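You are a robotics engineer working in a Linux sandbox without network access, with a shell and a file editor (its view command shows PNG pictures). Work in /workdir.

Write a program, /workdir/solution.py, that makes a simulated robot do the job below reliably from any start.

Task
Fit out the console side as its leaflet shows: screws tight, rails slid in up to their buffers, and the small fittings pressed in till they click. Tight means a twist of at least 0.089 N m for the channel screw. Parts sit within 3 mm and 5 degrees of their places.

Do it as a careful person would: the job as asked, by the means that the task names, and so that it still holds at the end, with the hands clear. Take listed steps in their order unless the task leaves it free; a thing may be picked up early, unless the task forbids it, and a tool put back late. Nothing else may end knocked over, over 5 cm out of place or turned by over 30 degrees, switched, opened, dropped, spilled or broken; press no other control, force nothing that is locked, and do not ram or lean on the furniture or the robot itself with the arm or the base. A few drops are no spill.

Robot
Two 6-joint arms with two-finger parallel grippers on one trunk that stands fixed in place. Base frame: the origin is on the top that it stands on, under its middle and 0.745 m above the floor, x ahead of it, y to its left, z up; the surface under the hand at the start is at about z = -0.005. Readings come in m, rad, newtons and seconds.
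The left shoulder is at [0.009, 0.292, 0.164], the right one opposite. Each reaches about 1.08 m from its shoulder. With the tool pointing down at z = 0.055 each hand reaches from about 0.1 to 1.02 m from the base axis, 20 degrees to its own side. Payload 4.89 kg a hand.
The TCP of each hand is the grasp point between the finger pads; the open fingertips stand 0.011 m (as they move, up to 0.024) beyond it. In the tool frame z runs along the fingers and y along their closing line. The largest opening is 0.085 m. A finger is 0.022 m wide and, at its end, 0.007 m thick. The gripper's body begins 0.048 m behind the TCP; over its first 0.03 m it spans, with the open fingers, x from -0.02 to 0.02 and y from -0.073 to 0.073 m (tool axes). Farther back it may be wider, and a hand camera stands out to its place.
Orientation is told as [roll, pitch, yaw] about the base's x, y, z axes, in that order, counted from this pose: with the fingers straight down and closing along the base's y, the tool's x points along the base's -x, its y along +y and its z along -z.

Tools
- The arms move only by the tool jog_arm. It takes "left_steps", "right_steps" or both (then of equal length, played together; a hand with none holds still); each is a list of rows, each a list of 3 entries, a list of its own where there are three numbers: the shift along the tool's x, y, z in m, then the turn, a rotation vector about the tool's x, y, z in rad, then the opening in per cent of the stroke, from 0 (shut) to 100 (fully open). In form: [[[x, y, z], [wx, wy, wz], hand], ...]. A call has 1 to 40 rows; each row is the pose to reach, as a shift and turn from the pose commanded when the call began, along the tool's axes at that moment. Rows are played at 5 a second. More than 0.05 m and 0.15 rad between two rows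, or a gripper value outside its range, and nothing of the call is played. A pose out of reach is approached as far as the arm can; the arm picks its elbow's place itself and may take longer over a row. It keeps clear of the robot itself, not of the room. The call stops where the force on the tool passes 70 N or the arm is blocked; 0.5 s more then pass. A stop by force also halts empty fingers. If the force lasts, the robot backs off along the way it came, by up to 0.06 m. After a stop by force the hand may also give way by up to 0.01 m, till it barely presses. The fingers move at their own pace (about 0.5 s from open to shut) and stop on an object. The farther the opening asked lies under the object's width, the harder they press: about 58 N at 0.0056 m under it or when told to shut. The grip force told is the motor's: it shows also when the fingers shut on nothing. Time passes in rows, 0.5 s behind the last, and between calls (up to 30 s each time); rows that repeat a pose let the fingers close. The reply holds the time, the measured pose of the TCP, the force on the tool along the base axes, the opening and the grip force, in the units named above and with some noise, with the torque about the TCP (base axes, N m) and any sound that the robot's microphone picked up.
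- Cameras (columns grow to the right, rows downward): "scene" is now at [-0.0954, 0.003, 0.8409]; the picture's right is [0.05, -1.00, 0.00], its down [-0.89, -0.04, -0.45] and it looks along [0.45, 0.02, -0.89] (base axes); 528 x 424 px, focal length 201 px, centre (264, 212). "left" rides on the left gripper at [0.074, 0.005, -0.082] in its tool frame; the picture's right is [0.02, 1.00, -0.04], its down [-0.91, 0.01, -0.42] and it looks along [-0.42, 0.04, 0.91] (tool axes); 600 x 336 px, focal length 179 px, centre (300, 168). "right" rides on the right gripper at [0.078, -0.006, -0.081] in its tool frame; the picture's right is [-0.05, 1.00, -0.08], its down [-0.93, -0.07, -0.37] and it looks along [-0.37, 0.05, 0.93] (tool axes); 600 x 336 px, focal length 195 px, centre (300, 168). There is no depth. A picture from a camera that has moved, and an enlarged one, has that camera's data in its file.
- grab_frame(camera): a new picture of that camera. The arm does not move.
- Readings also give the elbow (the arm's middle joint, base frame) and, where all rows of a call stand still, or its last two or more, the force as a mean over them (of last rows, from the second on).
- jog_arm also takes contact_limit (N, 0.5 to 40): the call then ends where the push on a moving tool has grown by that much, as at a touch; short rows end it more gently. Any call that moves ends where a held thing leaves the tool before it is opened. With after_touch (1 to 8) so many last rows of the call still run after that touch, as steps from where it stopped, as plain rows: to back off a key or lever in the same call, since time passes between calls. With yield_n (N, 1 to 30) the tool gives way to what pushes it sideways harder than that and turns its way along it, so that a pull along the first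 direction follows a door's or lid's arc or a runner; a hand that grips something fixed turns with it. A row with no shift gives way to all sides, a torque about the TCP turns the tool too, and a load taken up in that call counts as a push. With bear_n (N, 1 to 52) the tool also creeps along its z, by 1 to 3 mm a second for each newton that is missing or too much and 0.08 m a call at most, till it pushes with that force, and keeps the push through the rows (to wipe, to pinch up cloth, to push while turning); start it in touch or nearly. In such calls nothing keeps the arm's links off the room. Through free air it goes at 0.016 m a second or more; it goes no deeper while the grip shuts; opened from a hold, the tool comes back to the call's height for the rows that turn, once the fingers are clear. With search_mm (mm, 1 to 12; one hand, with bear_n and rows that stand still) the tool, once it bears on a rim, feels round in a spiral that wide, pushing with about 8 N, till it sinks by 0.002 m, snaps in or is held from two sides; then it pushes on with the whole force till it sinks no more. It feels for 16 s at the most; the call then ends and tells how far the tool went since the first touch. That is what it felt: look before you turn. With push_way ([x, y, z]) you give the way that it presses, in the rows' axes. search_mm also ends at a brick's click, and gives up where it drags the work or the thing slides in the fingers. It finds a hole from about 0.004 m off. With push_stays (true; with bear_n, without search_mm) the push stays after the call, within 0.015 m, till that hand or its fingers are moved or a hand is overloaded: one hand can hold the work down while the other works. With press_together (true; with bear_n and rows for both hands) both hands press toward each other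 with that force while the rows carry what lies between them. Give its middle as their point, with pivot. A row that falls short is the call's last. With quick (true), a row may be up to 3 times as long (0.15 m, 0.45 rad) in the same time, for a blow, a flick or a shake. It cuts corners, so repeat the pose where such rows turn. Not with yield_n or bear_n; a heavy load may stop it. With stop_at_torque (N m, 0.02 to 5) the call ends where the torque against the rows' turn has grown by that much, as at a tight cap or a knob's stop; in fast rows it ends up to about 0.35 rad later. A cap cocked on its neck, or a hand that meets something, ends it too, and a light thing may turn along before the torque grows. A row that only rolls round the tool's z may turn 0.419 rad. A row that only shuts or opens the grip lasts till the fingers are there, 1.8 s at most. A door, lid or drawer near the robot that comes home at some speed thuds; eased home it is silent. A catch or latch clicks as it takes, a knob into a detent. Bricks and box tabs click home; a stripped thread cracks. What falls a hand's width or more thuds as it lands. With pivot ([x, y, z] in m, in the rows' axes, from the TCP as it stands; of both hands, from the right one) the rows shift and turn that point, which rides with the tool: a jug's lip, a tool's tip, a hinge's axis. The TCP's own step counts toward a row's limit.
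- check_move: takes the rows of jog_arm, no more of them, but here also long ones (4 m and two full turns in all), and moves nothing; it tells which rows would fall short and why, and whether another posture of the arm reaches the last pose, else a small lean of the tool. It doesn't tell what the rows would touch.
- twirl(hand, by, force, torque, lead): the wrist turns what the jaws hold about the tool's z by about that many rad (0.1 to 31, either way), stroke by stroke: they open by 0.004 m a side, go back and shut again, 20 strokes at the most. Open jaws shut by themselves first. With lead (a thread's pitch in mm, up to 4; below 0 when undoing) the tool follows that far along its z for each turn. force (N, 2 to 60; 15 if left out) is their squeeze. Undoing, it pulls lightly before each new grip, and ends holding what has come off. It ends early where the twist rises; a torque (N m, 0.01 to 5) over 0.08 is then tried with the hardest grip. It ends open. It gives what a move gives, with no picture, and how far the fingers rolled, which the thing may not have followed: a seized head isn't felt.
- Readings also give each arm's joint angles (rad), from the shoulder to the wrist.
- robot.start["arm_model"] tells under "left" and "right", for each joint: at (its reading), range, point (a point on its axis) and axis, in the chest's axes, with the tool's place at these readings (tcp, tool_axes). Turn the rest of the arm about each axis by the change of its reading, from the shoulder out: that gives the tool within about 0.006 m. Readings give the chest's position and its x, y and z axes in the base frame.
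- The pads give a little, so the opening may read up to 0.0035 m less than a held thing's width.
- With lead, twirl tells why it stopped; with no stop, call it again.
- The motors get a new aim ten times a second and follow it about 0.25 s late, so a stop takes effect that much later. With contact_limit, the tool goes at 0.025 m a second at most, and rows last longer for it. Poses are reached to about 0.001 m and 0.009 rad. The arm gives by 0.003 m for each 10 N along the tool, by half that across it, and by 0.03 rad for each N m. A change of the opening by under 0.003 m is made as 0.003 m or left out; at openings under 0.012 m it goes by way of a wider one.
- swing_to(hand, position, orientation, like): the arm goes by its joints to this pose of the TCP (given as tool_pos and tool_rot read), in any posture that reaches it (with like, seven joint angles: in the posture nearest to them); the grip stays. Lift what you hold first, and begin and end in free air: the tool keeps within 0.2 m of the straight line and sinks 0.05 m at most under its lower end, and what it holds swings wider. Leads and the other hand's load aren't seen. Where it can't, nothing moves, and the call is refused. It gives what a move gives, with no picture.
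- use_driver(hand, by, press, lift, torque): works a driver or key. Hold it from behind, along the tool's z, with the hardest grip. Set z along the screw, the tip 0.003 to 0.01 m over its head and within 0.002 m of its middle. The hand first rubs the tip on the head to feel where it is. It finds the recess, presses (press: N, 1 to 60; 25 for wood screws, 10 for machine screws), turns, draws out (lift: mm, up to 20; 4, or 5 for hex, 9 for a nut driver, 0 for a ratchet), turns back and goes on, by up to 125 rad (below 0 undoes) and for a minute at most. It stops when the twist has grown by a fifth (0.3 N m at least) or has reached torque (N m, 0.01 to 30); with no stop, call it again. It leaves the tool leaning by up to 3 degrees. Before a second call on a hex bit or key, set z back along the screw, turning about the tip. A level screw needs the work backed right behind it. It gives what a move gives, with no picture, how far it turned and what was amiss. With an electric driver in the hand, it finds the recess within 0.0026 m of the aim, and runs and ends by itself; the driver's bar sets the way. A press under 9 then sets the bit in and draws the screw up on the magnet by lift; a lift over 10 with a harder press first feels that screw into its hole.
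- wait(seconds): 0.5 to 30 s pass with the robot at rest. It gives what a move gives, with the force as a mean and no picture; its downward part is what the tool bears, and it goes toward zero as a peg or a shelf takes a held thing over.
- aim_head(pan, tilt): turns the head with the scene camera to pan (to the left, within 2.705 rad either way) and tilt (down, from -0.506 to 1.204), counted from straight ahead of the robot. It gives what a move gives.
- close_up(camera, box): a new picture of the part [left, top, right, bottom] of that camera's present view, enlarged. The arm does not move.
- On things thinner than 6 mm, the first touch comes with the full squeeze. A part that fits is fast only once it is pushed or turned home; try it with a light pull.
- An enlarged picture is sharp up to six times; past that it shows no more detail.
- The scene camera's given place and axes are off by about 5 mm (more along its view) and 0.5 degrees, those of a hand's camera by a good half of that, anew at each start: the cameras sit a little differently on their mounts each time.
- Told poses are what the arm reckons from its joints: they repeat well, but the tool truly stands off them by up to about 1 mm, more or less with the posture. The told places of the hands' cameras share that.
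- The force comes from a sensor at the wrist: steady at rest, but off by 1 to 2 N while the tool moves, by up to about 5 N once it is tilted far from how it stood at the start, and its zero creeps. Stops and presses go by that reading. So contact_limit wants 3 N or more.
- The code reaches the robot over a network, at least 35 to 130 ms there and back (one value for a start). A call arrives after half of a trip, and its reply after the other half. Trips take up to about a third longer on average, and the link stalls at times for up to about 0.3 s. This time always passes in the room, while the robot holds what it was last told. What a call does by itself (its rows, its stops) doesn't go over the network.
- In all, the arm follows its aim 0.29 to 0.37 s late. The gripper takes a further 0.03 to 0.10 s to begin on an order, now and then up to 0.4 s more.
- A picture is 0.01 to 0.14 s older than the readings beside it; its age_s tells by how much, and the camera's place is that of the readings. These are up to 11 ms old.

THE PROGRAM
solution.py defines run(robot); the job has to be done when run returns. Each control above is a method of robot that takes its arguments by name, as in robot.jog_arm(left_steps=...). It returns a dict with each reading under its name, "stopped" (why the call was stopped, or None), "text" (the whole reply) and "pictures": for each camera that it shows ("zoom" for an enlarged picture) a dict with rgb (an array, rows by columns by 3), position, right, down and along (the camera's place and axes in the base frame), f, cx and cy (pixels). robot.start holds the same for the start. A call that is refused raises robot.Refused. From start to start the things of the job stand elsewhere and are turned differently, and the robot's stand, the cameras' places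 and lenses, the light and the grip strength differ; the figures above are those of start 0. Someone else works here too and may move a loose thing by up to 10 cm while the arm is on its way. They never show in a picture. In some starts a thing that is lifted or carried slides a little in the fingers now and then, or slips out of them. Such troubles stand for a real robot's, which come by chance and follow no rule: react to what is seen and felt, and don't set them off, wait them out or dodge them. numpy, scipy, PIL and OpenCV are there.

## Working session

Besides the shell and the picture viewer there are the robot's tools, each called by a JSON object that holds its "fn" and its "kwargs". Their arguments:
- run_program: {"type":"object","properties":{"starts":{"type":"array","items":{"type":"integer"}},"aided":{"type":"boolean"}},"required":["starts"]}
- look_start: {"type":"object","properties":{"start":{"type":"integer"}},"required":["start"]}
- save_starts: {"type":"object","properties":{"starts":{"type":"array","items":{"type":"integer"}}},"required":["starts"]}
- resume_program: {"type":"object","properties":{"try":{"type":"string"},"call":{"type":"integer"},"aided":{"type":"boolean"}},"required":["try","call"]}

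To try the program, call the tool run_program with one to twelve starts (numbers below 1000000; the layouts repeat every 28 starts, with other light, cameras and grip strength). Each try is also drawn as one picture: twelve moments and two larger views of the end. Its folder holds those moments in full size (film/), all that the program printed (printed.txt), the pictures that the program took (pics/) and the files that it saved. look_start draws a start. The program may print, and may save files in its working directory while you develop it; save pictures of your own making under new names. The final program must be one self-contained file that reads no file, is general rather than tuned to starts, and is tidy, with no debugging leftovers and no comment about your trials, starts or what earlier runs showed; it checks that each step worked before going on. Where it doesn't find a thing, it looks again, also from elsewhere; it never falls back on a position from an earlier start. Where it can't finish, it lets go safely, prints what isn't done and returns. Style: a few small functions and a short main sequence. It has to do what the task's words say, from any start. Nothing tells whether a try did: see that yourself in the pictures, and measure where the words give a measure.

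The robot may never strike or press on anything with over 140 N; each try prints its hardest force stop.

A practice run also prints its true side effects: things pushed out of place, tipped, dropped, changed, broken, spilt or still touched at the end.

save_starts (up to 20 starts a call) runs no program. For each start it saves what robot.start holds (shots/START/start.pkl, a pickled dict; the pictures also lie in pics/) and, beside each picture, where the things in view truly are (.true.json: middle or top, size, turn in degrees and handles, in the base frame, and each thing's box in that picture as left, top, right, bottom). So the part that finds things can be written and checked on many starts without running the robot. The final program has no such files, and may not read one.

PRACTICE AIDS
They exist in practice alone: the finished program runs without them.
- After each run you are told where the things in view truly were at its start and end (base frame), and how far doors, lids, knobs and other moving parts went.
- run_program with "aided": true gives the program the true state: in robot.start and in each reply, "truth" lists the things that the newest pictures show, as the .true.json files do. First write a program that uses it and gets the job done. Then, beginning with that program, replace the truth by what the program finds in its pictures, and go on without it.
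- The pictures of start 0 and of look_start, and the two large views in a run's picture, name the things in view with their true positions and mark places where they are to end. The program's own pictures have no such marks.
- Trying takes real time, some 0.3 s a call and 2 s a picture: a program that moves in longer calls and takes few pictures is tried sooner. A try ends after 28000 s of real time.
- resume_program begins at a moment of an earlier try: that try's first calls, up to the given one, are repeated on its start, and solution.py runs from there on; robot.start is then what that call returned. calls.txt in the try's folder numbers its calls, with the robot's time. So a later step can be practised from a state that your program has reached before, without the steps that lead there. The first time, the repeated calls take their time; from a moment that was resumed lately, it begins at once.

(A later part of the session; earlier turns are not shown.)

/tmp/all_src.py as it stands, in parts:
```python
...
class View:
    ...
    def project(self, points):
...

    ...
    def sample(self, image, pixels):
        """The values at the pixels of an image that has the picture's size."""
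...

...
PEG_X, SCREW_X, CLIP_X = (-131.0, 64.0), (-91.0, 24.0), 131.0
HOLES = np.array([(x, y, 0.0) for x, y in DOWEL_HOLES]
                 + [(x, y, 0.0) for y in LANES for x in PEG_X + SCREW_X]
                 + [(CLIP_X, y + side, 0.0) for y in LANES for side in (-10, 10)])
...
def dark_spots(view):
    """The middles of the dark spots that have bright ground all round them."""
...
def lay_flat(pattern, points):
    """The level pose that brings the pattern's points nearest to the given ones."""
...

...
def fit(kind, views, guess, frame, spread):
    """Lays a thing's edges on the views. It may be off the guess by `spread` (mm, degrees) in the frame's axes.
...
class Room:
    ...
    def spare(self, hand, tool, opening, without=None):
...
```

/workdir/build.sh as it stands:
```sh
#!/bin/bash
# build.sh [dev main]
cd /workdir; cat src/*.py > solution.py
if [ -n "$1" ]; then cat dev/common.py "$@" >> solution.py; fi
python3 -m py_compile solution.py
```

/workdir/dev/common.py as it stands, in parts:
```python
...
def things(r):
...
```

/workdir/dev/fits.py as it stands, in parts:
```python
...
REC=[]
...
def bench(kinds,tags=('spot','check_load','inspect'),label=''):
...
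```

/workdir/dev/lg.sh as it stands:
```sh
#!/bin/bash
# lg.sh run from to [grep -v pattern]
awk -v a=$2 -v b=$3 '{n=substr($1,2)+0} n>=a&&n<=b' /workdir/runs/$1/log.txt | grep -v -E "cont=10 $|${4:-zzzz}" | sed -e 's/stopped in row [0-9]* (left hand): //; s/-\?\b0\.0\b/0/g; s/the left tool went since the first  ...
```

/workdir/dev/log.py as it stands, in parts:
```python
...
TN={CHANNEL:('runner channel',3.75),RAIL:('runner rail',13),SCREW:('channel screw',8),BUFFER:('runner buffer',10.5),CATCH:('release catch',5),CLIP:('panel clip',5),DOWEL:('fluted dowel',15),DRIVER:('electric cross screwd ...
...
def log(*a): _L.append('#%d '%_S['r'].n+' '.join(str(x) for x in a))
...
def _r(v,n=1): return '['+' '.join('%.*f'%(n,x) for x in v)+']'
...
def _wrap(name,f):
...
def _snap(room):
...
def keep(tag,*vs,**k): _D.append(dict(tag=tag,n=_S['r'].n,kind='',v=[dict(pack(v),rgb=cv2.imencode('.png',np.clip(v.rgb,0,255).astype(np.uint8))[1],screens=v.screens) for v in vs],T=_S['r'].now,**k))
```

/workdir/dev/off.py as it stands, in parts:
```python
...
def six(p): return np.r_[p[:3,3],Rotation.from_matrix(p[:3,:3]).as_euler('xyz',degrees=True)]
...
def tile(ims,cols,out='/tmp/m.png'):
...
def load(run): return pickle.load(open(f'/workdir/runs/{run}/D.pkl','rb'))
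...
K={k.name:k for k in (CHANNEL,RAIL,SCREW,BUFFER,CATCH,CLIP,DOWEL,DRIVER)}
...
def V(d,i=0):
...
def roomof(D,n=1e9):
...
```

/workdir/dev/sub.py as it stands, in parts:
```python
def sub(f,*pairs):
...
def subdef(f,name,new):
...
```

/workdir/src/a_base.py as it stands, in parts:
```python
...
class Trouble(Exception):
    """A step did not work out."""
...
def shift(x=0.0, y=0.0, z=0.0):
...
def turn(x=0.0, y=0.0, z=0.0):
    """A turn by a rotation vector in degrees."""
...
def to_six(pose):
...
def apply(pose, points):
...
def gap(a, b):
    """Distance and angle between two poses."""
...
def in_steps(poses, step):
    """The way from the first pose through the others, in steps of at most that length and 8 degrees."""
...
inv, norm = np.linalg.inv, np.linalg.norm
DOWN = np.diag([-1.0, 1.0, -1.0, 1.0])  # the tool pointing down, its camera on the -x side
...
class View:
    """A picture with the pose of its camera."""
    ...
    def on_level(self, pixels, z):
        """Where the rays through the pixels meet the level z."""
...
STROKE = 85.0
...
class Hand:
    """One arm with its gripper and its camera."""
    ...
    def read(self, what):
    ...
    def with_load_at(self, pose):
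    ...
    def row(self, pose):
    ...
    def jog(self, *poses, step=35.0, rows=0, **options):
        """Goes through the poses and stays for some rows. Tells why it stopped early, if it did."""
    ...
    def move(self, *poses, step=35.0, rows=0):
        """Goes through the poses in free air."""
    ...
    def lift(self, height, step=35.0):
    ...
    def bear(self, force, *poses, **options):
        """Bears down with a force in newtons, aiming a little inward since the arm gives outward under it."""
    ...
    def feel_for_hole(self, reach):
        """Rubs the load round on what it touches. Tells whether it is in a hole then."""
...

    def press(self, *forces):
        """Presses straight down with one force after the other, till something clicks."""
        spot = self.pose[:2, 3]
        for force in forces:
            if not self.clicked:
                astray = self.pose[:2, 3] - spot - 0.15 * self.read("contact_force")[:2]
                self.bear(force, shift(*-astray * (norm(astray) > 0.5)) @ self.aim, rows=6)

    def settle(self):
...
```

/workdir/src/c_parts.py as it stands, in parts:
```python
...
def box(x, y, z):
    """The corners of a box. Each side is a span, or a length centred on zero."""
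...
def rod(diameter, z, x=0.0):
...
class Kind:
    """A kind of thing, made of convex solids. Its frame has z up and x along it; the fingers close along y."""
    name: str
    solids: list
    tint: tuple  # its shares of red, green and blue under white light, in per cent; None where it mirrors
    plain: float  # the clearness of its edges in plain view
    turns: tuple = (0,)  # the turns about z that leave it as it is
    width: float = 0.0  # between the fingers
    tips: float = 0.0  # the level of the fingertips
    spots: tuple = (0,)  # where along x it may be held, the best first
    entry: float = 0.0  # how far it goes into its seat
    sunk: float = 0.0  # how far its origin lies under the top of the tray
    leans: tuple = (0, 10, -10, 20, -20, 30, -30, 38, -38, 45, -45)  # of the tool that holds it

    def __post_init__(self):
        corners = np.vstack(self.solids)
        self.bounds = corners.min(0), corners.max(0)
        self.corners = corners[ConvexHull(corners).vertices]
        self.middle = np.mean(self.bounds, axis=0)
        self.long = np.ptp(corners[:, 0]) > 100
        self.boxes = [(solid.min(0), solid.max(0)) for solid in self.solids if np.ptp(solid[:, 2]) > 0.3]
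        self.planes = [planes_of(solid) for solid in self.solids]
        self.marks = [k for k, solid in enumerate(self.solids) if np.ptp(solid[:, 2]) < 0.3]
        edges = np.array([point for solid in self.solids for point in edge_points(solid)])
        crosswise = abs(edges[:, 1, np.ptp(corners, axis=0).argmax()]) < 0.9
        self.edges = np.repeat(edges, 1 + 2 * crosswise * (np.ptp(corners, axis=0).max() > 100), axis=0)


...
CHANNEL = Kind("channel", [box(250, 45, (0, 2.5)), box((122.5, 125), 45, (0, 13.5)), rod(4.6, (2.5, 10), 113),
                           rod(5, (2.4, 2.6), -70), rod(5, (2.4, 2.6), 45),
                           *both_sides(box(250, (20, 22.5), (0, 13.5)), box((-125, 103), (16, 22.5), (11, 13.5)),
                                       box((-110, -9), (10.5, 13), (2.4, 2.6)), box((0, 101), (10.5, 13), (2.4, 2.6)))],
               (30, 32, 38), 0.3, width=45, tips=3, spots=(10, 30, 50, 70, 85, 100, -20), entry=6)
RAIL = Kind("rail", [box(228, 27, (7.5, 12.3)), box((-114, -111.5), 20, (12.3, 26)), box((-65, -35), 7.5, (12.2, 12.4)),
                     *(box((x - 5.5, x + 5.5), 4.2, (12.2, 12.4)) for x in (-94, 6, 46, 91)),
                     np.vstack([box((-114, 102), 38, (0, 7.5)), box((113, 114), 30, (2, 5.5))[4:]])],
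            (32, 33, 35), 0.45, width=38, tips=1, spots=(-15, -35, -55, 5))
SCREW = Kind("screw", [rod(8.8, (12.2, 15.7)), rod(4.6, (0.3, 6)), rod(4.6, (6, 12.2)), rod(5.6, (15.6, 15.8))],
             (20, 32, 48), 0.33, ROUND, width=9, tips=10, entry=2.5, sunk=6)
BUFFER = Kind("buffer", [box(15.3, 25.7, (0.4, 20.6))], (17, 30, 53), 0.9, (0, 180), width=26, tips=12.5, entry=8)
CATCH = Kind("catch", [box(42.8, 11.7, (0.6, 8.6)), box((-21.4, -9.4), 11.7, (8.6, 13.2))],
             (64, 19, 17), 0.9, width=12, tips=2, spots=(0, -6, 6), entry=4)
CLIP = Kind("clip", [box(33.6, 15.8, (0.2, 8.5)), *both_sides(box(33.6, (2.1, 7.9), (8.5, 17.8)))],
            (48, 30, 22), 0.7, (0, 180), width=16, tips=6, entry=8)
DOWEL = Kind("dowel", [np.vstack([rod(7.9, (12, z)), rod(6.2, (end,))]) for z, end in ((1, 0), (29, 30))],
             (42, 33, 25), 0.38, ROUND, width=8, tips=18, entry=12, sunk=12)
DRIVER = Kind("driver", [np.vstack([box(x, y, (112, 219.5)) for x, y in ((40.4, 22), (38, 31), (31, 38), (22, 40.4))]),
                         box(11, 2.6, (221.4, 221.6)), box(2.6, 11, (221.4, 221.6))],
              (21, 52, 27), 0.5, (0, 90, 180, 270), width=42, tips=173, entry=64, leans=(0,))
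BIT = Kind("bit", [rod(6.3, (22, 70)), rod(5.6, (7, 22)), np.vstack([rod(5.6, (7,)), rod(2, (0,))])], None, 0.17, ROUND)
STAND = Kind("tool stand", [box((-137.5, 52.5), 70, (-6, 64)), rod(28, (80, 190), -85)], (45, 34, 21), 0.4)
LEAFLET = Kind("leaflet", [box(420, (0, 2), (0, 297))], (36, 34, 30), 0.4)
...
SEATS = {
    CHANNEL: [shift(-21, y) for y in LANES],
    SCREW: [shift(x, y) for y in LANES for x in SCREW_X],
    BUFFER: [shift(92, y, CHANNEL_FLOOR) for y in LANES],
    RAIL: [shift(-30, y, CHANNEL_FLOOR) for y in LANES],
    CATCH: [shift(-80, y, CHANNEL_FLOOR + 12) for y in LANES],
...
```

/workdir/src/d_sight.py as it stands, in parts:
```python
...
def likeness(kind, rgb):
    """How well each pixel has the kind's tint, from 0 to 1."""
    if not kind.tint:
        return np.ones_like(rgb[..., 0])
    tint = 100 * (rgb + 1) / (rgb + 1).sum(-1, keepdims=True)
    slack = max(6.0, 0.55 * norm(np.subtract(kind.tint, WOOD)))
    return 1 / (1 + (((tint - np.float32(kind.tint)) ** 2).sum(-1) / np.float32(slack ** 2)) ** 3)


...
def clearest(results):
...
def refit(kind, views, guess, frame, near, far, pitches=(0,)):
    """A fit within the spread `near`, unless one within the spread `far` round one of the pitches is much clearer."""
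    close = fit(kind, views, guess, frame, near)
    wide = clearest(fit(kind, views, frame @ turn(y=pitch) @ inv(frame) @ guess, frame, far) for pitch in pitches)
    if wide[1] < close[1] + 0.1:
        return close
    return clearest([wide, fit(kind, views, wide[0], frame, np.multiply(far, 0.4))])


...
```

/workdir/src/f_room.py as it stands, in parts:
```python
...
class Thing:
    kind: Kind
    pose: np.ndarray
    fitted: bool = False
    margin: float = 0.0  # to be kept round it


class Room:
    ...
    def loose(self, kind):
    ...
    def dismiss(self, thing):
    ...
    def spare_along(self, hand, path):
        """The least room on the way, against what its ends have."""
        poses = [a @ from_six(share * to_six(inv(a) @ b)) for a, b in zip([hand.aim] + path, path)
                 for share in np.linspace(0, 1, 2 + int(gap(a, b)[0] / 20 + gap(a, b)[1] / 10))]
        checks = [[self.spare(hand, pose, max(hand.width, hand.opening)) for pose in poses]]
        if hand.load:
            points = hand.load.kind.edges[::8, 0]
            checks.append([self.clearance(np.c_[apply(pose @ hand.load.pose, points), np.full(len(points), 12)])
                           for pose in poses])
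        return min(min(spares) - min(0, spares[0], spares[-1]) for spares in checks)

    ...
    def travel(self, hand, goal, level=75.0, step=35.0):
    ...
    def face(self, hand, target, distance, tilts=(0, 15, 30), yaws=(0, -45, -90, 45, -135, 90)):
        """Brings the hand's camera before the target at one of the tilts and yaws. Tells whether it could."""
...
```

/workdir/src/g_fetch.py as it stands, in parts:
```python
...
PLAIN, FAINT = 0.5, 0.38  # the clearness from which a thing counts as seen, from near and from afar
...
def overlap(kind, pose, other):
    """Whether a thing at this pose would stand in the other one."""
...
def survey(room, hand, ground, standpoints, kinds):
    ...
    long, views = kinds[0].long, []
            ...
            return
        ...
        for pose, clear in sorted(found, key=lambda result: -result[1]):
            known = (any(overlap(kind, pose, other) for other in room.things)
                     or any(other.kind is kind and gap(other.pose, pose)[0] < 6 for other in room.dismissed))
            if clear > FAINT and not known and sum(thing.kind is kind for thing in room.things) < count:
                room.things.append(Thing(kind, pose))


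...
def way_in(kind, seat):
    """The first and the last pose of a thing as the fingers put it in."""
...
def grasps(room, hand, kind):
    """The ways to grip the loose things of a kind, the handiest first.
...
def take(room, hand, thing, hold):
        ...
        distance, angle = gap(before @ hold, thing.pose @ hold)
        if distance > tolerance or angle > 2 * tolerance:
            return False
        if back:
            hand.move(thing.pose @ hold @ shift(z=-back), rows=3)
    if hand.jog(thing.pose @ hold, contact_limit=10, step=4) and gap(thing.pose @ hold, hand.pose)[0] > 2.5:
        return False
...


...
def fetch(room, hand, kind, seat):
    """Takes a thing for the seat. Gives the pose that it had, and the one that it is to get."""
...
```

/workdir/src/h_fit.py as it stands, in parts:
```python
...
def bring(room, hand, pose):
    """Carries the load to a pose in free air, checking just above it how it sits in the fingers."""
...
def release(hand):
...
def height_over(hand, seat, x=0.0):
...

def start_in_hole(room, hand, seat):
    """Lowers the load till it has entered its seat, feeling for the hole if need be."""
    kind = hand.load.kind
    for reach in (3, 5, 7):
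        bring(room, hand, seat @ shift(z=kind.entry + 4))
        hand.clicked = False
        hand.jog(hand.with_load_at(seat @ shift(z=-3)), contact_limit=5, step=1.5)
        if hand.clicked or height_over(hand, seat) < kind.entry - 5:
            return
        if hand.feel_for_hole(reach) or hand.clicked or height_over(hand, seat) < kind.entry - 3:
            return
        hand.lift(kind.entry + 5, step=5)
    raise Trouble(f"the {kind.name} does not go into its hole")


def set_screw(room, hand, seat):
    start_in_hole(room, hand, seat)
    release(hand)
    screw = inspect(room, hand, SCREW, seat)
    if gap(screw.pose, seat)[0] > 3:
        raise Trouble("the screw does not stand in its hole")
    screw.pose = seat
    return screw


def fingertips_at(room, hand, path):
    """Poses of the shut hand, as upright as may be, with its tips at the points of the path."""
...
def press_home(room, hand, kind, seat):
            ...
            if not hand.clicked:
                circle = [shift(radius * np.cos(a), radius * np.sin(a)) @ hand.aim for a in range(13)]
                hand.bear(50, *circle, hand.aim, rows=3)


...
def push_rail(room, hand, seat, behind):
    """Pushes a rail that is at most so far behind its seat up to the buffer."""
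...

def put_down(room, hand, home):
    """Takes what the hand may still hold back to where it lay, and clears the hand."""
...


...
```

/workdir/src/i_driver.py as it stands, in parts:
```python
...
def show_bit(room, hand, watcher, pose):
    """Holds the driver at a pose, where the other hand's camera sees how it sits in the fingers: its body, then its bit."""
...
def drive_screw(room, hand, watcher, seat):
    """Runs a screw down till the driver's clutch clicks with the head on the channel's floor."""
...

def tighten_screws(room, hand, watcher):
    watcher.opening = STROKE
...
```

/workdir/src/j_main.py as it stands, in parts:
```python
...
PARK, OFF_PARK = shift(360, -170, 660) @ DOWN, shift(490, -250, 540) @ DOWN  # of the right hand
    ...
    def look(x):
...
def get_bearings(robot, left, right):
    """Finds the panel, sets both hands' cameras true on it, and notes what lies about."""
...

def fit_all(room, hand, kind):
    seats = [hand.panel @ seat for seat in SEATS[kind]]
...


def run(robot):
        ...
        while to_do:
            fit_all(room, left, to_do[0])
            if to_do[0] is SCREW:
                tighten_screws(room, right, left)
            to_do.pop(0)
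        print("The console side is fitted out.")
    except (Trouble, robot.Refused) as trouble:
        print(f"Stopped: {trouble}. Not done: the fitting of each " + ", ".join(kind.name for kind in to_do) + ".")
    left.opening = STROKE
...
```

```bash
cd /workdir
cat dev/sub.py; cat > /tmp/e.py <<'E'
exec(open('dev/sub.py').read())
sub('a_base.py',('''    def press(self, *forces):''','''    def rub(self, force, radius):
        """Bears down while going twice round a small circle."""
        self.bear(force, *(shift(radius * np.cos(a), radius * np.sin(a)) @ self.aim for a in range(13)), self.aim, rows=3)

    def press(self, *forces):'''))
sub('c_parts.py',('''    leans: tuple''','''    shade: float = 999.0  # the brightness that it stays under
    leans: tuple'''),
 ('width=16, tips=6, entry=8)','width=16, tips=6, entry=8, shade=85)'),
 ('rod(28, (80, 190), -85)]','rod(28, (80, 190), -85), rod(11, (63.9, 64.1))]'),
 ('''        crosswise =''','''        self.outline = np.vstack([edges[::6, 0], np.linspace(0, self.middle, 10)])  # to keep clear when carried
        crosswise ='''))
sub('d_sight.py',('''    return 1 / (1 + (((tint - np.float32(kind.tint)) ** 2).sum(-1) / np.float32(slack ** 2)) ** 3)''',
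'''    miss = ((tint - np.float32(kind.tint)) ** 2).sum(-1) / np.float32(slack ** 2)
    return 1 / (1 + miss ** 3 + (rgb.mean(-1) / kind.shade) ** 6)'''))
sub('f_room.py',('points = hand.load.kind.edges[::8, 0]','points = hand.load.kind.outline'))
sub('g_fetch.py',('''            known = (any(overlap(kind, pose, other) for other in room.things)
                     or any(other.kind is kind and gap(other.pose, pose)[0] < 6 for other in room.dismissed))
''','''            known = (any(overlap(kind, pose, other) for other in room.things + ([] if long else room.dismissed))
                     or any(other.kind is kind and gap(other.pose, pose)[0] < 6 for other in room.dismissed))
'''),
('''        if distance > tolerance or angle > 2 * tolerance:
            return False''','''        if distance > tolerance or angle > 2 * tolerance:
            thing.jumps += 1
            if thing.jumps > 2:
                room.dismiss(thing)
            return False'''))
sub('f_room.py',('''    margin: float = 0.0  # to be kept round it
''','''    margin: float = 0.0  # to be kept round it
    jumps: int = 0  # how often it was not where the last look had it
'''))
subdef('h_fit.py','start_in_hole','''def start_in_hole(room, hand, seat):
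    """Lowers the load till it has entered its seat, feeling for the hole if need be."""
    kind = hand.load.kind

    def entered(depth):
        return hand.clicked or height_over(hand, seat) < kind.entry - depth

    for reach in (3, 5, 7):
        bring(room, hand, seat @ shift(z=kind.entry + 4))
        hand.clicked = False
        hand.jog(hand.with_load_at(seat @ shift(z=-3)), contact_limit=5, step=1.5)
        if kind is CATCH:  # a free search would drag the rail along
            for radius in (1.2, 1 + reach / 3):
                if not entered(1.7):
                    hand.rub(8, radius)
            found = entered(1.7)
        else:
            found = entered(5) or hand.feel_for_hole(reach) or entered(3)
        astray = (hand.load_pose - seat)[:2, 3]
        if found and norm(astray) > 3:
            hand.bear(4, shift(*-0.8 * astray) @ hand.aim, step=1.5, rows=2)
        if found:
            return
        hand.lift(kind.entry + 5, step=5)
    raise Trouble(f"the {kind.name} does not go into its hole")
''')
sub('h_fit.py',('''                circle = [shift(radius * np.cos(a), radius * np.sin(a)) @ hand.aim for a in range(13)]
                hand.bear(50, *circle, hand.aim, rows=3)
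''','''                hand.rub(50, radius)
'''),
('''def put_down(''','''def reseat_rails(room, hand):
    """Looks whether the rails still meet their buffers, and pushes on the one that does not."""
    for rail, seat in zip([thing for thing in room.things if thing.kind is RAIL], SEATS[RAIL]):
        seat = hand.panel @ seat
        room.face(hand, apply(seat, (-60, 0, 0)), 200)
        pose, clear = refit(RAIL, [room.look(hand, apply(seat, RAIL.corners))], seat, seat, (2, 1, 0, 0, 0, 0), (20, 2, 0, 0, 0, 0))
        if clear < PLAIN or gap(seat, pose)[0] > 1.5:
            room.things.remove(rail)
            push_rail(room, hand, seat, gap(seat, pose)[0]).fitted = True


def put_down('''))
sub('j_main.py',('''def fit_all(''','''def follow_panel(room, hand, other):
    """Looks how the panel has shifted in its jig, for both hands."""
    hand.opening = STROKE
    room.travel(hand, shift(*room.panel[:3, 3] + (60, 0, 150)) @ DOWN)
    view = View(hand.robot.grab_frame(camera=hand.name)["pictures"][hand.name], hand.correction)
    spots = view.on_level(dark_spots(view), room.panel[2, 3])
    holes, seen = np.nonzero(norm(apply(room.panel, HOLES)[:, None] - spots, axis=2) < 5)
    if len(holes) >= 4:
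        drift = inv(room.panel) @ lay_flat(HOLES[holes], spots[seen])
        for thing in room.things:
            if thing.fitted:
                thing.pose = room.panel @ drift @ inv(room.panel) @ thing.pose
        room.panel = hand.panel = hand.panel @ drift
        other.panel = other.panel @ drift


def fit_all('''),
('''            fit_all(room, left, to_do[0])
            if to_do[0] is SCREW:
                tighten_screws(room, right, left)
''','''            fit_all(room, left, to_do[0])
            follow_panel(room, left, right)
            if to_do[0] is SCREW:
                tighten_screws(room, right, left)
            if to_do[0] in (CATCH, DOWEL):
                reseat_rails(room, left)
'''))
subdef('i_driver.py','tighten_screws','''def return_driver(room, hand, watcher, home):
    """Stands the driver in its hole again, after a look whether the stand has moved."""
    stand, = room.loose(STAND)
    for reach in (5, 7, 9):
        show_bit(room, hand, watcher, shift(*hand.panel[:3, 3] + (0, 0, 60)) @ turn(z=-15))
        room.travel(hand, hand.with_load_at(home @ shift(z=DRIVER.entry + 25)) @ shift(-50), level=DRIVER.tips + 70, step=25)
        view = room.look(hand, apply(stand.pose, box((-70, 60), 80, (64,))))
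        view.screens.append(DRIVER.planes[0] @ inv(hand.load_pose))
        pose, clear = refit(STAND, [view], stand.pose, stand.pose, (3, 3, 0, 0, 0, 2), (40, 40, 0, 0, 0, 15))
        if clear > PLAIN:
            stand.pose, home = pose, shift(*(pose - home)[:2, 3]) @ home
        room.travel(hand, hand.with_load_at(home @ shift(z=DRIVER.entry + 25)), level=DRIVER.tips + 70, step=25)
        hand.jog(hand.with_load_at(home), contact_limit=6, step=5)
        if height_over(hand, home) > DRIVER.entry - 2:
            hand.feel_for_hole(reach)
        if height_over(hand, home) < DRIVER.entry - 2:
            break
        hand.lift(25, step=6)
    else:
        raise Trouble("the driver does not go back into its stand")
    if height_over(hand, home) > 4:
        hand.jog(shift(z=2 - height_over(hand, home)) @ hand.aim, step=3, yield_n=2)
    release(hand)
    hand.lift(70)
    room.things.append(Thing(DRIVER, home, margin=5))


def tighten_screws(room, hand, watcher):
    watcher.opening = STROKE
    room.face(watcher, apply(room.panel, (SCREW_X[0], 0, 40)), 280, (60, 50, 40), (-110, -130, -90, -70))
    hand.move(OFF_PARK)
    home, _ = fetch(room, hand, DRIVER, hand.panel @ shift(z=20))
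    try:
        for seat in SEATS[SCREW]:
            drive_screw(room, hand, watcher, hand.panel @ seat)
    finally:
        return_driver(room, hand, watcher, home)
        hand.move(OFF_PARK, PARK)
''')
E
python3 /tmp/e.py && cat >> dev/log.py <<'E'
def _tp(): return [_r(to_six(inv(_S['left'].panel)@shift(*1000*np.array(t['centre'])))[:2]) for t in _S['r'].now if t['name']=='console side']
_wrap('follow_panel',lambda r,room,hand,o:log('FOLLOW',_r(six(hand.panel)[[0,1,5]]),'true',*_tp()))
TN[STAND]=('tool block',29)
_note=note
def note(*a):
    _S['notes']=_S.get('notes',0)+1
    (_note if _S['notes']<8 else lambda *a:log('!!',*a))(*a)
E
cat > dev/t6.py <<'E'
def trial(robot):
    L,R=Hand(robot,'left'),Hand(robot,'right'); room=get_bearings(robot,L,R)
    rng=np.random.default_rng(int(room.panel[0,3]*100)); late=rng.random()<.6
    fit_all(room,L,CHANNEL); follow_panel(room,L,R)
    if late:
        for k in (BUFFER,RAIL): fit_all(room,L,k); follow_panel(room,L,R)
    for kind in ([CATCH,CLIP,DOWEL] if late else [SCREW,BUFFER,DOWEL,CLIP,CATCH,RAIL]):
        for seat in SEATS[kind][::1 if late or kind is not DOWEL else 2]:
            try:
                _snap(room); home,goal=fetch(room,L,kind,L.panel@seat)
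                way=room.way(L,shift(z=10)@L.with_load_at(way_in(kind,goal)[0])); path=in_steps([L.aim]+way,25); k=rng.integers(1,len(path)-1)
                rows=[L.row(p) for p in path[:k+3]]
                for r in rows[k:]: r[2]=100*(kind.width+12)/85
                L.reply=robot.jog_arm(left_steps=rows); L.aim=L.pose; L.opening=kind.width+12; lost=L.load_pose; L.load=None; L.settle(); L.lift(40)
                c=apply(inv(room.panel),lost[:3,3])[:2]; vs=[]; T=[]; L.opening=85
                for d in ((-70,0),(70,0),(0,-60),(0,70)):
                    if room.face(L,apply(room.panel,(*c+d,0)),230):
                        vs.append(room.look(L,apply(room.panel@shift(*c),box(260+200*kind.long,200+200*kind.long,0)))); T+=robot.now
                keep('drop',*vs,what=kind.name,lost=lost,home=home,goal=goal,TT=T,PN=room.panel,let=path[k]@np.eye(4))
            except Trouble:
                L.load=None; L.aim=L.pose; L.opening=60; L.lift(60)
E
./build.sh dev/log.py dev/t6.py && cat dev/fits.py | head -30
```

```text
def sub(f,*pairs):
    f='/workdir/'+f; s=open(f).read()
    for a,b in pairs:
        assert a in s,(f,a)
        s=s.replace(a,b)
    open(f,'w').write(s)
def subdef(f,name,new):
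    "replace a top-level def/class by new text"
    import re
    f='/workdir/'+f; s=open(f).read()
    m=re.search(r'^(def|class) '+name+r'\b.*?(?=\n\n\n|\n*\Z)',s,re.S|re.M); assert m,name
    s=s[:m.start()]+new.strip('\n')+s[m.end():] if new.strip() else s[:m.start()]+s[m.end():].lstrip('\n')
    open(f,'w').write(s)
# offline benchmark of the small-part fits; usage: exec, then bench(kinds, tags)
exec(open('/workdir/dev/off.py').read())
import multiprocessing as mp
RUNS=['041_start9','034_start5']+['042_start%d'%k for k in(1,4,7,10,11)]+['029_start%d'%k for k in(0,2,3,10)]
REC=[]
for r in RUNS:
    for d in load(r):
        if d['tag'] in('spot','check_load','inspect') and d['kind'] in('catch','clip','buffer','screw','dowel') and d['n']<750:
            k=K[d['kind']]; T=truth(k,d['T'])
            if not T: continue
            P,t=min(T,key=lambda t:gap(t[0],d['guess'])[0])
            if gap(P,d['guess'])[0]>8 or k is CATCH and gap(P,d['guess'])[1]>30: continue
            REC.append(dict(d,run=r,true=P))
def one(i):
    d=REC[i]; P,q=refit(K[d['kind']],[V(d)],d['guess'],d['frame'],*d['spread'])
    return np.r_[apply(inv(P),d['true'][:3,3]),q]
def bench(kinds,tags=('spot','check_load','inspect'),label=''):
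    I=[i for i,d in enumerate(REC) if d['kind'] in kinds and d['tag'] in tags and (d['tag']!='check_load' or d['spread'][1][0]==0)]
    with mp.Pool() as p: R=np.array(p.map(one,I))
    for k in kinds:
        s=label+' '+k
        for t in tags:
            r=R[[REC[i]['kind']==k and REC[i]['tag']==t for i in I]]
            if len(r):
                e=norm(r[:,:2],axis=1) if t=='spot' else abs(r[:,2])
                s+=' | %s n%d e%.2f max%.1f q%.2f min%.2f'%(t[:5],len(r),e.mean(),e.max(),r[:,3].mean(),r[:,3].min())
        print(s)
    return I,RTraceback (most recent call last):
  File "/tmp/e.py", line 2, in <module>
    sub('a_base.py',('''    def press(self, *forces):''','''    def rub(self, force, radius):
    ~~~^^^^^^^^^^^^^^^^^^^^^^^^^^^^^^^^^^^^^^^^^^^^^^^^^^^^^^^^^^^^^^^^^^^^^^^^^^^^^^^^^^^^^^
            """Bears down while going twice round a small circle."""
            ^^^^^^^^^^^^^^^^^^^^^^^^^^^^^^^^^^^^^^^^^^^^^^^^^^^^^^^^
            self.bear(force, *(shift(radius * np.cos(a), radius * np.sin(a)) @ self.aim for a in range(13)), self.aim, rows=3)
            ^^^^^^^^^^^^^^^^^^^^^^^^^^^^^^^^^^^^^^^^^^^^^^^^^^^^^^^^^^^^^^^^^^^^^^^^^^^^^^^^^^^^^^^^^^^^^^^^^^^^^^^^^^^^^^^^^^
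    
    
        def press(self, *forces):'''))
        ^^^^^^^^^^^^^^^^^^^^^^^^^^^^^^
  File "<string>", line 2, in sub
FileNotFoundError: [Errno 2] No such file or directory: '/workdir/a_base.py'
```

```bash
cd /workdir && sed -i "s#f='/workdir/'+f;#f='/workdir/'+(f if '/' in f else 'src/'+f);#" dev/sub.py && python3 /tmp/e.py && cat >> dev/log.py <<'E'
def _tp(): return [_r(to_six(inv(_S['left'].panel)@shift(*1000*np.array(t['centre'])))[:2]) for t in _S['r'].now if t['name']=='console side']
_wrap('follow_panel',lambda r,room,hand,o:log('FOLLOW',_r(six(hand.panel)[[0,1,5]]),'true',*_tp()))
TN[STAND]=('tool block',29)
_note=note
def note(*a):
    _S['notes']=_S.get('notes',0)+1
    (_note if _S['notes']<8 else lambda *a:log('!!',*a))(*a)
E
grep -c "_note=note" dev/log.py; ./build.sh dev/log.py dev/t6.py; cat > /tmp/a.py <<'E'
s=open('dev/fits.py').read().replace("REC=[]","RUNS+=['046_start%d'%k for k in (12,15,16,17,18,32,41)]\nREC=[]"); exec(s)
for sh in (999,100,85,70):
    CLIP.shade=sh; bench(['clip'],label=str(sh))
E
python3 /tmp/a.py
```

```text
1
999 clip | spot n56 e0.94 max9.2 q0.96 min0.33 | check n23 e0.39 max0.9 q0.92 min0.49
100 clip | spot n56 e0.81 max9.2 q0.96 min0.33 | check n23 e0.39 max0.9 q0.91 min0.48
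85 clip | spot n56 e0.81 max9.4 q0.95 min0.33 | check n23 e0.39 max0.9 q0.90 min0.47
70 clip | spot n56 e0.66 max1.8 q0.92 min0.58 | check n23 e0.40 max0.9 q0.87 min0.44
```

```bash
cd /workdir && cat > /tmp/a.py <<'E'
s=open('dev/fits.py').read().replace("REC=[]","RUNS+=['046_start%d'%k for k in (12,15,16,17,18,32,41)]\nREC=[]"); exec(s)
o=[]
for d in REC:
    if d['kind']=='clip' and d['tag']=='spot':
        v=V(d); g=cv2.GaussianBlur(v.rgb,(0,0),1.5)
        a=v.sample(g,v.project(apply(d['true'],[(x,y,17.8) for x in(-10,0,10) for y in(-5,5)]))); b=v.sample(g,v.project(apply(d['true'],[(x,y,0) for x in(-10,0,10) for y in(-13,13)])))
        o.append((d['run'][4:],int(np.median(a.mean(1))),int(np.percentile(b.mean(1),25)),int(np.percentile(b.mean(1),75)),int(np.median(v.rgb.mean(2)))))
print(*o[1::4])
d=[d for d in REC if d['run']=='046_start32' and d['n']==518][0]
for sh in (999,85,70):
    CLIP.shade=sh; print(sh,[ '%.2f'%fit(CLIP,[V(d)],d['guess'],d['frame'],s)[1] for s in d['spread']], fit(CLIP,[V(d)],d['true'],d['frame'],(.5,.5,0,0,0,1))[1], to_six(inv(d['true'])@fit(CLIP,[V(d)],d['guess'],d['frame'],d['spread'][0])[0]))
E
python3 /tmp/a.py
```

```text
('start9', 42, 62, 71, 90) ('start5', 48, 62, 71, 88) ('start1', 39, 65, 79, 99) ('start7', 40, 56, 64, 88) ('start10', 43, 60, 71, 87) ('start0', 40, 65, 76, 98) ('start3', 51, 54, 62, 86) ('start12', 49, 66, 79, 105) ('start15', 42, 75, 87, 105) ('start16', 39, 52, 58, 74) ('start17', 38, 58, 67, 86) ('start18', 34, 54, 66, 82) ('start32', 46, 52, 62, 81) ('start41', 44, 73, 86, 108)
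999 ['0.33', '0.17'] 0.5708776531142316 [ 6.49 -6.58  0.17  0.    0.   -0.86]
85 ['0.33', '0.31'] 0.6183336074020537 [ 6.55 -6.75  0.17  0.    0.   -0.88]
70 ['0.67', '0.66'] 0.6732723006889935 [-0.63 -0.31  0.17  0.    0.    0.38]
```

```bash
cd /workdir && cat > /tmp/e.py <<'E'
exec(open('dev/sub.py').read())
sub('c_parts.py',('shade=85','shade=70'))
sub('d_sight.py',('    close = fit(kind, views, guess, frame, near)','    close = clearest(fit(kind, views, guess, frame, np.multiply(near, share)) for share in (0.35, 1))'))
E
python3 /tmp/e.py; cat > /tmp/a.py <<'E'
s=open('dev/fits.py').read().replace("REC=[]","RUNS=['046_start%d'%k for k in (12,15,16,17,18,32,41)]\nREC=[]"); exec(s)
bench(['clip','catch','dowel','screw','buffer'])
E
python3 /tmp/a.py; ./build.sh dev/log.py dev/t6.py
```

```text
 clip | spot n28 e0.68 max1.7 q0.90 min0.58 | check n13 e0.42 max0.9 q0.89 min0.63
 catch | spot n28 e0.64 max1.4 q1.08 min0.83 | check n14 e0.38 max0.8 q0.97 min0.76
 dowel | spot n66 e0.58 max1.6 q1.06 min0.79 | check n31 e0.57 max2.0 q1.32 min0.60
 screw | spot n56 e0.69 max1.5 q1.62 min1.39 | check n28 e0.47 max1.5 q0.97 min0.70 | inspe n31 e1.04 max3.1 q0.69 min0.41
 buffer | spot n28 e0.62 max1.4 q1.42 min1.35 | check n14 e0.39 max1.1 q0.82 min0.76
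```

{"fn": "run_program", "kwargs": {"starts": [2], "aided": true}}

```text
start 2: the program ran to its end; ended at 764 s after 559 calls; force stops 1, the hardest at 70 N; side effects: none; picture: runs/047_start2/film.png
truly, at the start (base frame, m): runner channel middle [0.212, 0.383, 0.004], turned -90.0 degrees; runner rail middle [0.359, 0.39, 0.014], turned -90.0 degrees; runner channel middle [0.276, 0.39, 0.004], turned -92.0 degrees; runner rail middle [0.432, 0.368, 0.014], turned -86.0 degrees; runner buffer middle [0.315, -0.165, 0.018], turned -72.0 degrees; release catch middle [0.335, -0.216, 0.013], turned -90.0 degrees; panel clip middle [0.291, -0.277, 0.013], turned 0.0 degrees; runner buffer middle [0.295, -0.206, 0.018], turned -89.0 degrees; release catch middle [0.336, -0.306, 0.013], turned -90.0 degrees; panel clip middle [0.292, -0.342, 0.013], turned 0.0 degrees; fluted dowel middle [0.2, -0.162, 0.011], turned -90.0 degrees; fluted dowel middle [0.2, -0.202, 0.011], turned -90.0 degrees; fluted dowel middle [0.2, -0.242, 0.011], turned -90.0 degrees; fluted dowel middle [0.201, -0.282, 0.011], turned -90.0 degrees; fluted dowel middle [0.201, -0.322, 0.011], turned -90.0 degrees; fluted dowel middle [0.201, -0.362, 0.011], turned -90.0 degrees
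truly, at the end (base frame, m): runner channel middle [0.358, 0.074, 0.037], turned -90.0 degrees; runner rail middle [0.358, 0.083, 0.049], turned -90.0 degrees; runner channel middle [0.268, 0.073, 0.037], turned -90.0 degrees; runner rail middle [0.268, 0.083, 0.049], turned -90.0 degrees; runner buffer middle [0.269, -0.04, 0.047], turned -90.0 degrees; release catch middle [0.335, -0.216, 0.013], turned -90.0 degrees; panel clip middle [0.326, -0.13, 0.005], turned 99.0 degrees; runner buffer middle [0.358, -0.039, 0.047], turned -90.0 degrees; release catch middle [0.336, -0.306, 0.013], turned -90.0 degrees; panel clip middle [0.317, 0.073, 0.042], turned 101.0 degrees; channel screw middle [0.243, -0.187, 0.01], turned -90.0 degrees; channel screw middle [0.243, -0.237, 0.01], turned -90.0 degrees; channel screw middle [0.244, -0.287, 0.01], turned -90.0 degrees; channel screw middle [0.244, -0.337, 0.01], turned -90.0 degrees; fluted dowel middle [0.329, 0.048, 0.046], turned -77.0 degrees; fluted dowel middle [0.329, -0.042, 0.046], turned -77.0 degrees
truly, parts that move: way bar (green end pushed in: it drives in; red: o slides from -5 (shut) to 5 (open) mm: 5 at the start, 5 to 5 on the way, 5 at the end
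#251 TROUBLE the rail jams in the channel
#256 STOP stopped in row 1 (left hand): the force on the tool passed its limit at 70 N (the readings are from after the stop); the
#320 no plan catch
#320 TROUBLE the catch cannot be gripped
#327 no plan catch
#327 TROUBLE the catch cannot be gripped
calls 559 cpu 103 real 642
```

```bash
cd /workdir && grep FOLLOW runs/047_start2/log.txt; dev/lg.sh 047_start2 212 328 'spot' | cut -c1-170
```

```text
#163 FOLLOW [313.3 54.2 -89.9] true
#221 FOLLOW [313.6 54.4 -90.0] true
#320 FOLLOW [313.8 53.4 -89.9] true
#213 jog l [92.6 46.0 48.8] F [0 0 1] w0.0 cont=6 touch
#214 jog l [91.9 45.5 48.9] F [0 -0 10] w0.0 bear=10 
#215 jog l [92.3 46.2 48.6] F [-0 2 22] w0.0 bear=20 
#216 jog l [92.2 45.8 47.9] F [-1 4 32] w0.0 bear=30 heard: snap
#221 FOLLOW [313.6 54.4 -90.0] true
#221 PART rail
#223 PLAN rail at [-315 118 -33 0 0 4] hold [-15 0 23 0 0 0] seat [-30 -45 -0]
#236 check_load rail 1.17 [0.1 0.1 -4.3 0 1.5 -0.2] true[0.2 0.7 0.6 0.2]t2
#238 jog l [-257.4 -44.7 3.7] F [-0 0 -1] w37.6 cont=10 touch
#242 check_load rail 1.21 [-0.5 0 0 0 -0.3 0.1] true[-0.1 0.3 0.5 0.6]t0
#244 jog l [-257.8 -45.0 2.9] F [-0 0 -1] w37.6 cont=10 touch
#248 check_load rail 1.17 [0 0.2 0.3 0 -0.2 -0.1] true[-0.2 0.1 0.1 0.7]t0
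#250 jog l [-257.4 -45.2 3.7] F [0 0 -0] w37.6 cont=10 touch
#251 !! TROUBLE the rail jams in the channel
#255 jog l [-313.3 118.1 -33.4] F [0 -0 0] w37.6 cont=6 
#256 jog l [-313.3 118.1 -33.4] F [0 -0 1] w38.9 the force on the tool passed its limit at 70 N (the readings are from after the stop)
#256 !! STOP the force on the tool passed its limit at 70 N (the readings are from after the stop); the
#259 PLAN rail at [-314 118 -34 0 0 4] hold [-15 0 23 0 0 0] seat [-30 -45 -0]
#272 check_load rail 1.17 [0.5 0.5 -0.1 0 -0.4 -0.2] true[-0.3 0.4 0.4 0.2]t0
#281 jog l [-153.6 -44.6 29.2] F [0 2 0] w0.0 cont=10 touch
#284 inspect rail 0.35 [0.7 0 0 0 0 0] true[0.7 -0.6 -0.5 0]t0
#287 inspect rail 1.26 [1.6 -0.1 0 0 0 0] true[-0.1 -0.6 -0.5 0]t0
#287 PART rail
#289 PLAN rail at [-336 45 -33 0 0 -0] hold [-15 0 23 0 0 0] seat [-30 45 -0]
#302 check_load rail 1.15 [-0.1 0.1 -1.5 0 1.2 -0.2] true[0.3 -0.1 0.1 0.3]t1
#311 jog l [-153.9 44.9 27.4] F [-0 1 0] w0.0 cont=10 touch
#314 inspect rail 0.45 [-0.2 -0.1 0 0 0 0] true[1.6 -0.5 -0.5 0]t0
#317 inspect rail 1.22 [1.0 -0.8 0 0 0 -0.3] true[0.4 0.2 -0.5 0.3]t0
#320 FOLLOW [313.8 53.4 -89.9] true
#320 !! no plan catch
#320 !! TROUBLE the catch cannot be gripped
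#327 find catch 0.78[360 21] 0.73[270 21]
#327 find catch 0.78[360 21] 0.73[270 21]
#327 !! no plan catch
#327 !! TROUBLE the catch cannot be gripped
```

```bash
cd /workdir && cat > /tmp/a.py <<'E'
exec(open('dev/off.py').read())
D=load('047_start2'); room=roomof(D,320)
print([(t.kind.name,*six(inv(room.panel)@t.pose)[[0,1,2,5]].round().tolist()) for t in room.things])
class H: side=1; aim=room.panel@shift(0,0,200)
for k,(thing,pose,hold,op) in enumerate(grasps(room,H,CATCH)):
    s=room.panel@SEATS[CATCH][0]
    print(six(hold@DOWN).round(),[round(room.spare(H,t,op,thing),1) for t in (pose@hold@shift(z=-70),pose@hold)],[round(room.spare(H,p@hold,18,thing),1) for p in way_in(CATCH,s)])
    if k>3: break
for d in D:
    if d['tag']=='drop':
        k=K[d['what']]; I=inv(d['PN']); let=apply(I,d['let'][:3,3]); T=[t for t in d['TT'] if t['name']==TN[k][0]]
        print(d['what'],let.round(),{(*apply(I,1000*np.array(t['centre'])).round().tolist(),t['tilt']) for t in T if t['tilt']>3 or k is BUFFER},len(d['v']))
print(T[0])
E
python3 /tmp/a.py | sed 's/\.0\b//g'
```

```text
[('leaflet', -166, 164, -42, -1), ('tool stand', 339, 113, -36, 8), ('driver', 339, 113, -36, 8), ('catch', 360, 21, -26, 0), ('catch', 270, 21, -26, -0), ('clip', 330, -23, -26, -0), ('clip', 395, -23, -26, -0), ('screw', 290, -71, -32, 15), ('screw', 240, -71, -32, 75), ('screw', 390, -71, -32, 75), ('screw', 340, -71, -32, 45), ('channel', -20, -45, -0, 0), ('channel', -20, 45, -0, 0), ('buffer', 93, -45, 2, 0), ('buffer', 93, 45, 2, 0), ('rail', -28, -45, 2, 0), ('rail', -28, 44, 2, -0)]
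[ 0.  0. 26.  0.  0.  0.] [np.float64(-11.5), np.float64(-11.5)] [np.float64(31.8), np.float64(1.8)]
[ 0.  0. 26.  0.  0.  0.] [np.float64(-5.8), np.float64(-3.9)] [np.float64(31.8), np.float64(1.8)]
[-6.  0. 26.  0.  0.  0.] [np.float64(-12.4), np.float64(-12.4)] [np.float64(31.8), np.float64(1.8)]
[-6.  0. 26.  0.  0.  0.] [np.float64(-6.5), np.float64(-4.5)] [np.float64(31.8), np.float64(1.8)]
[ 4.  0. 27.  0. 10.  0.] [np.float64(0.2), np.float64(-8.1)] [np.float64(31.6), np.float64(1.6)]
clip [297. -27.  75.] {(183, 12, -29, 117)} 4
clip [22.  8. 75.] {(183, 12, -29, 117), (-20, 3, 8, 90)} 4
dowel [-28.  52.  75.] {(5, 15, 12, 134)} 4
dowel [73. 44. 75.] {(5, 15, 12, 134), (95, 15, 12, 48)} 4
dowel [234. -40.  75.] {(5, 15, 12, 134), (95, 15, 12, 48)} 4
dowel [ 163. -111.   75.] {(5, 15, 12, 134), (95, 15, 12, 48)} 4
dowel [ 188. -111.   75.] {(5, 15, 12, 134), (95, 15, 12, 48)} 4
dowel [ 392. -114.   75.] {(5, 15, 12, 134), (95, 15, 12, 48)} 4
{'name': 'fluted dowel', 'centre': [0.329, 0.048, 0.046], 'size': [0.008, 0.008, 0.03], 'yaw': -77, 'tilt': 134, 'foot_top_z': [0.032, 0.06]}
```

```bash
cd /workdir
cat > /tmp/a.py <<'E'
exec(open('dev/off.py').read())
D=load('047_start2'); S=[d for d in D if d['tag']=='drop']
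tile([V(S[i],j).rgb.clip(0,255).astype(np.uint8) for i,j in ((3,0),(4,0),(6,1),(7,0))],2)
for d in S[4:]:
    I=inv(d['PN']); print(len(d['TT']),{(*apply(I,1000*np.array(t['centre'])).round().tolist(),t['tilt']) for t in d['TT'] if 'dowel' in t['name']})
E
python3 /tmp/a.py | sed 's/\.0\b//g'
```

```text
64 {(5, 15, 12, 134), (95, 15, 12, 48)}
64 {(5, 15, 12, 134), (95, 15, 12, 48)}
64 {(5, 15, 12, 134), (95, 15, 12, 48)}
64 {(5, 15, 12, 134), (95, 15, 12, 48)}
```

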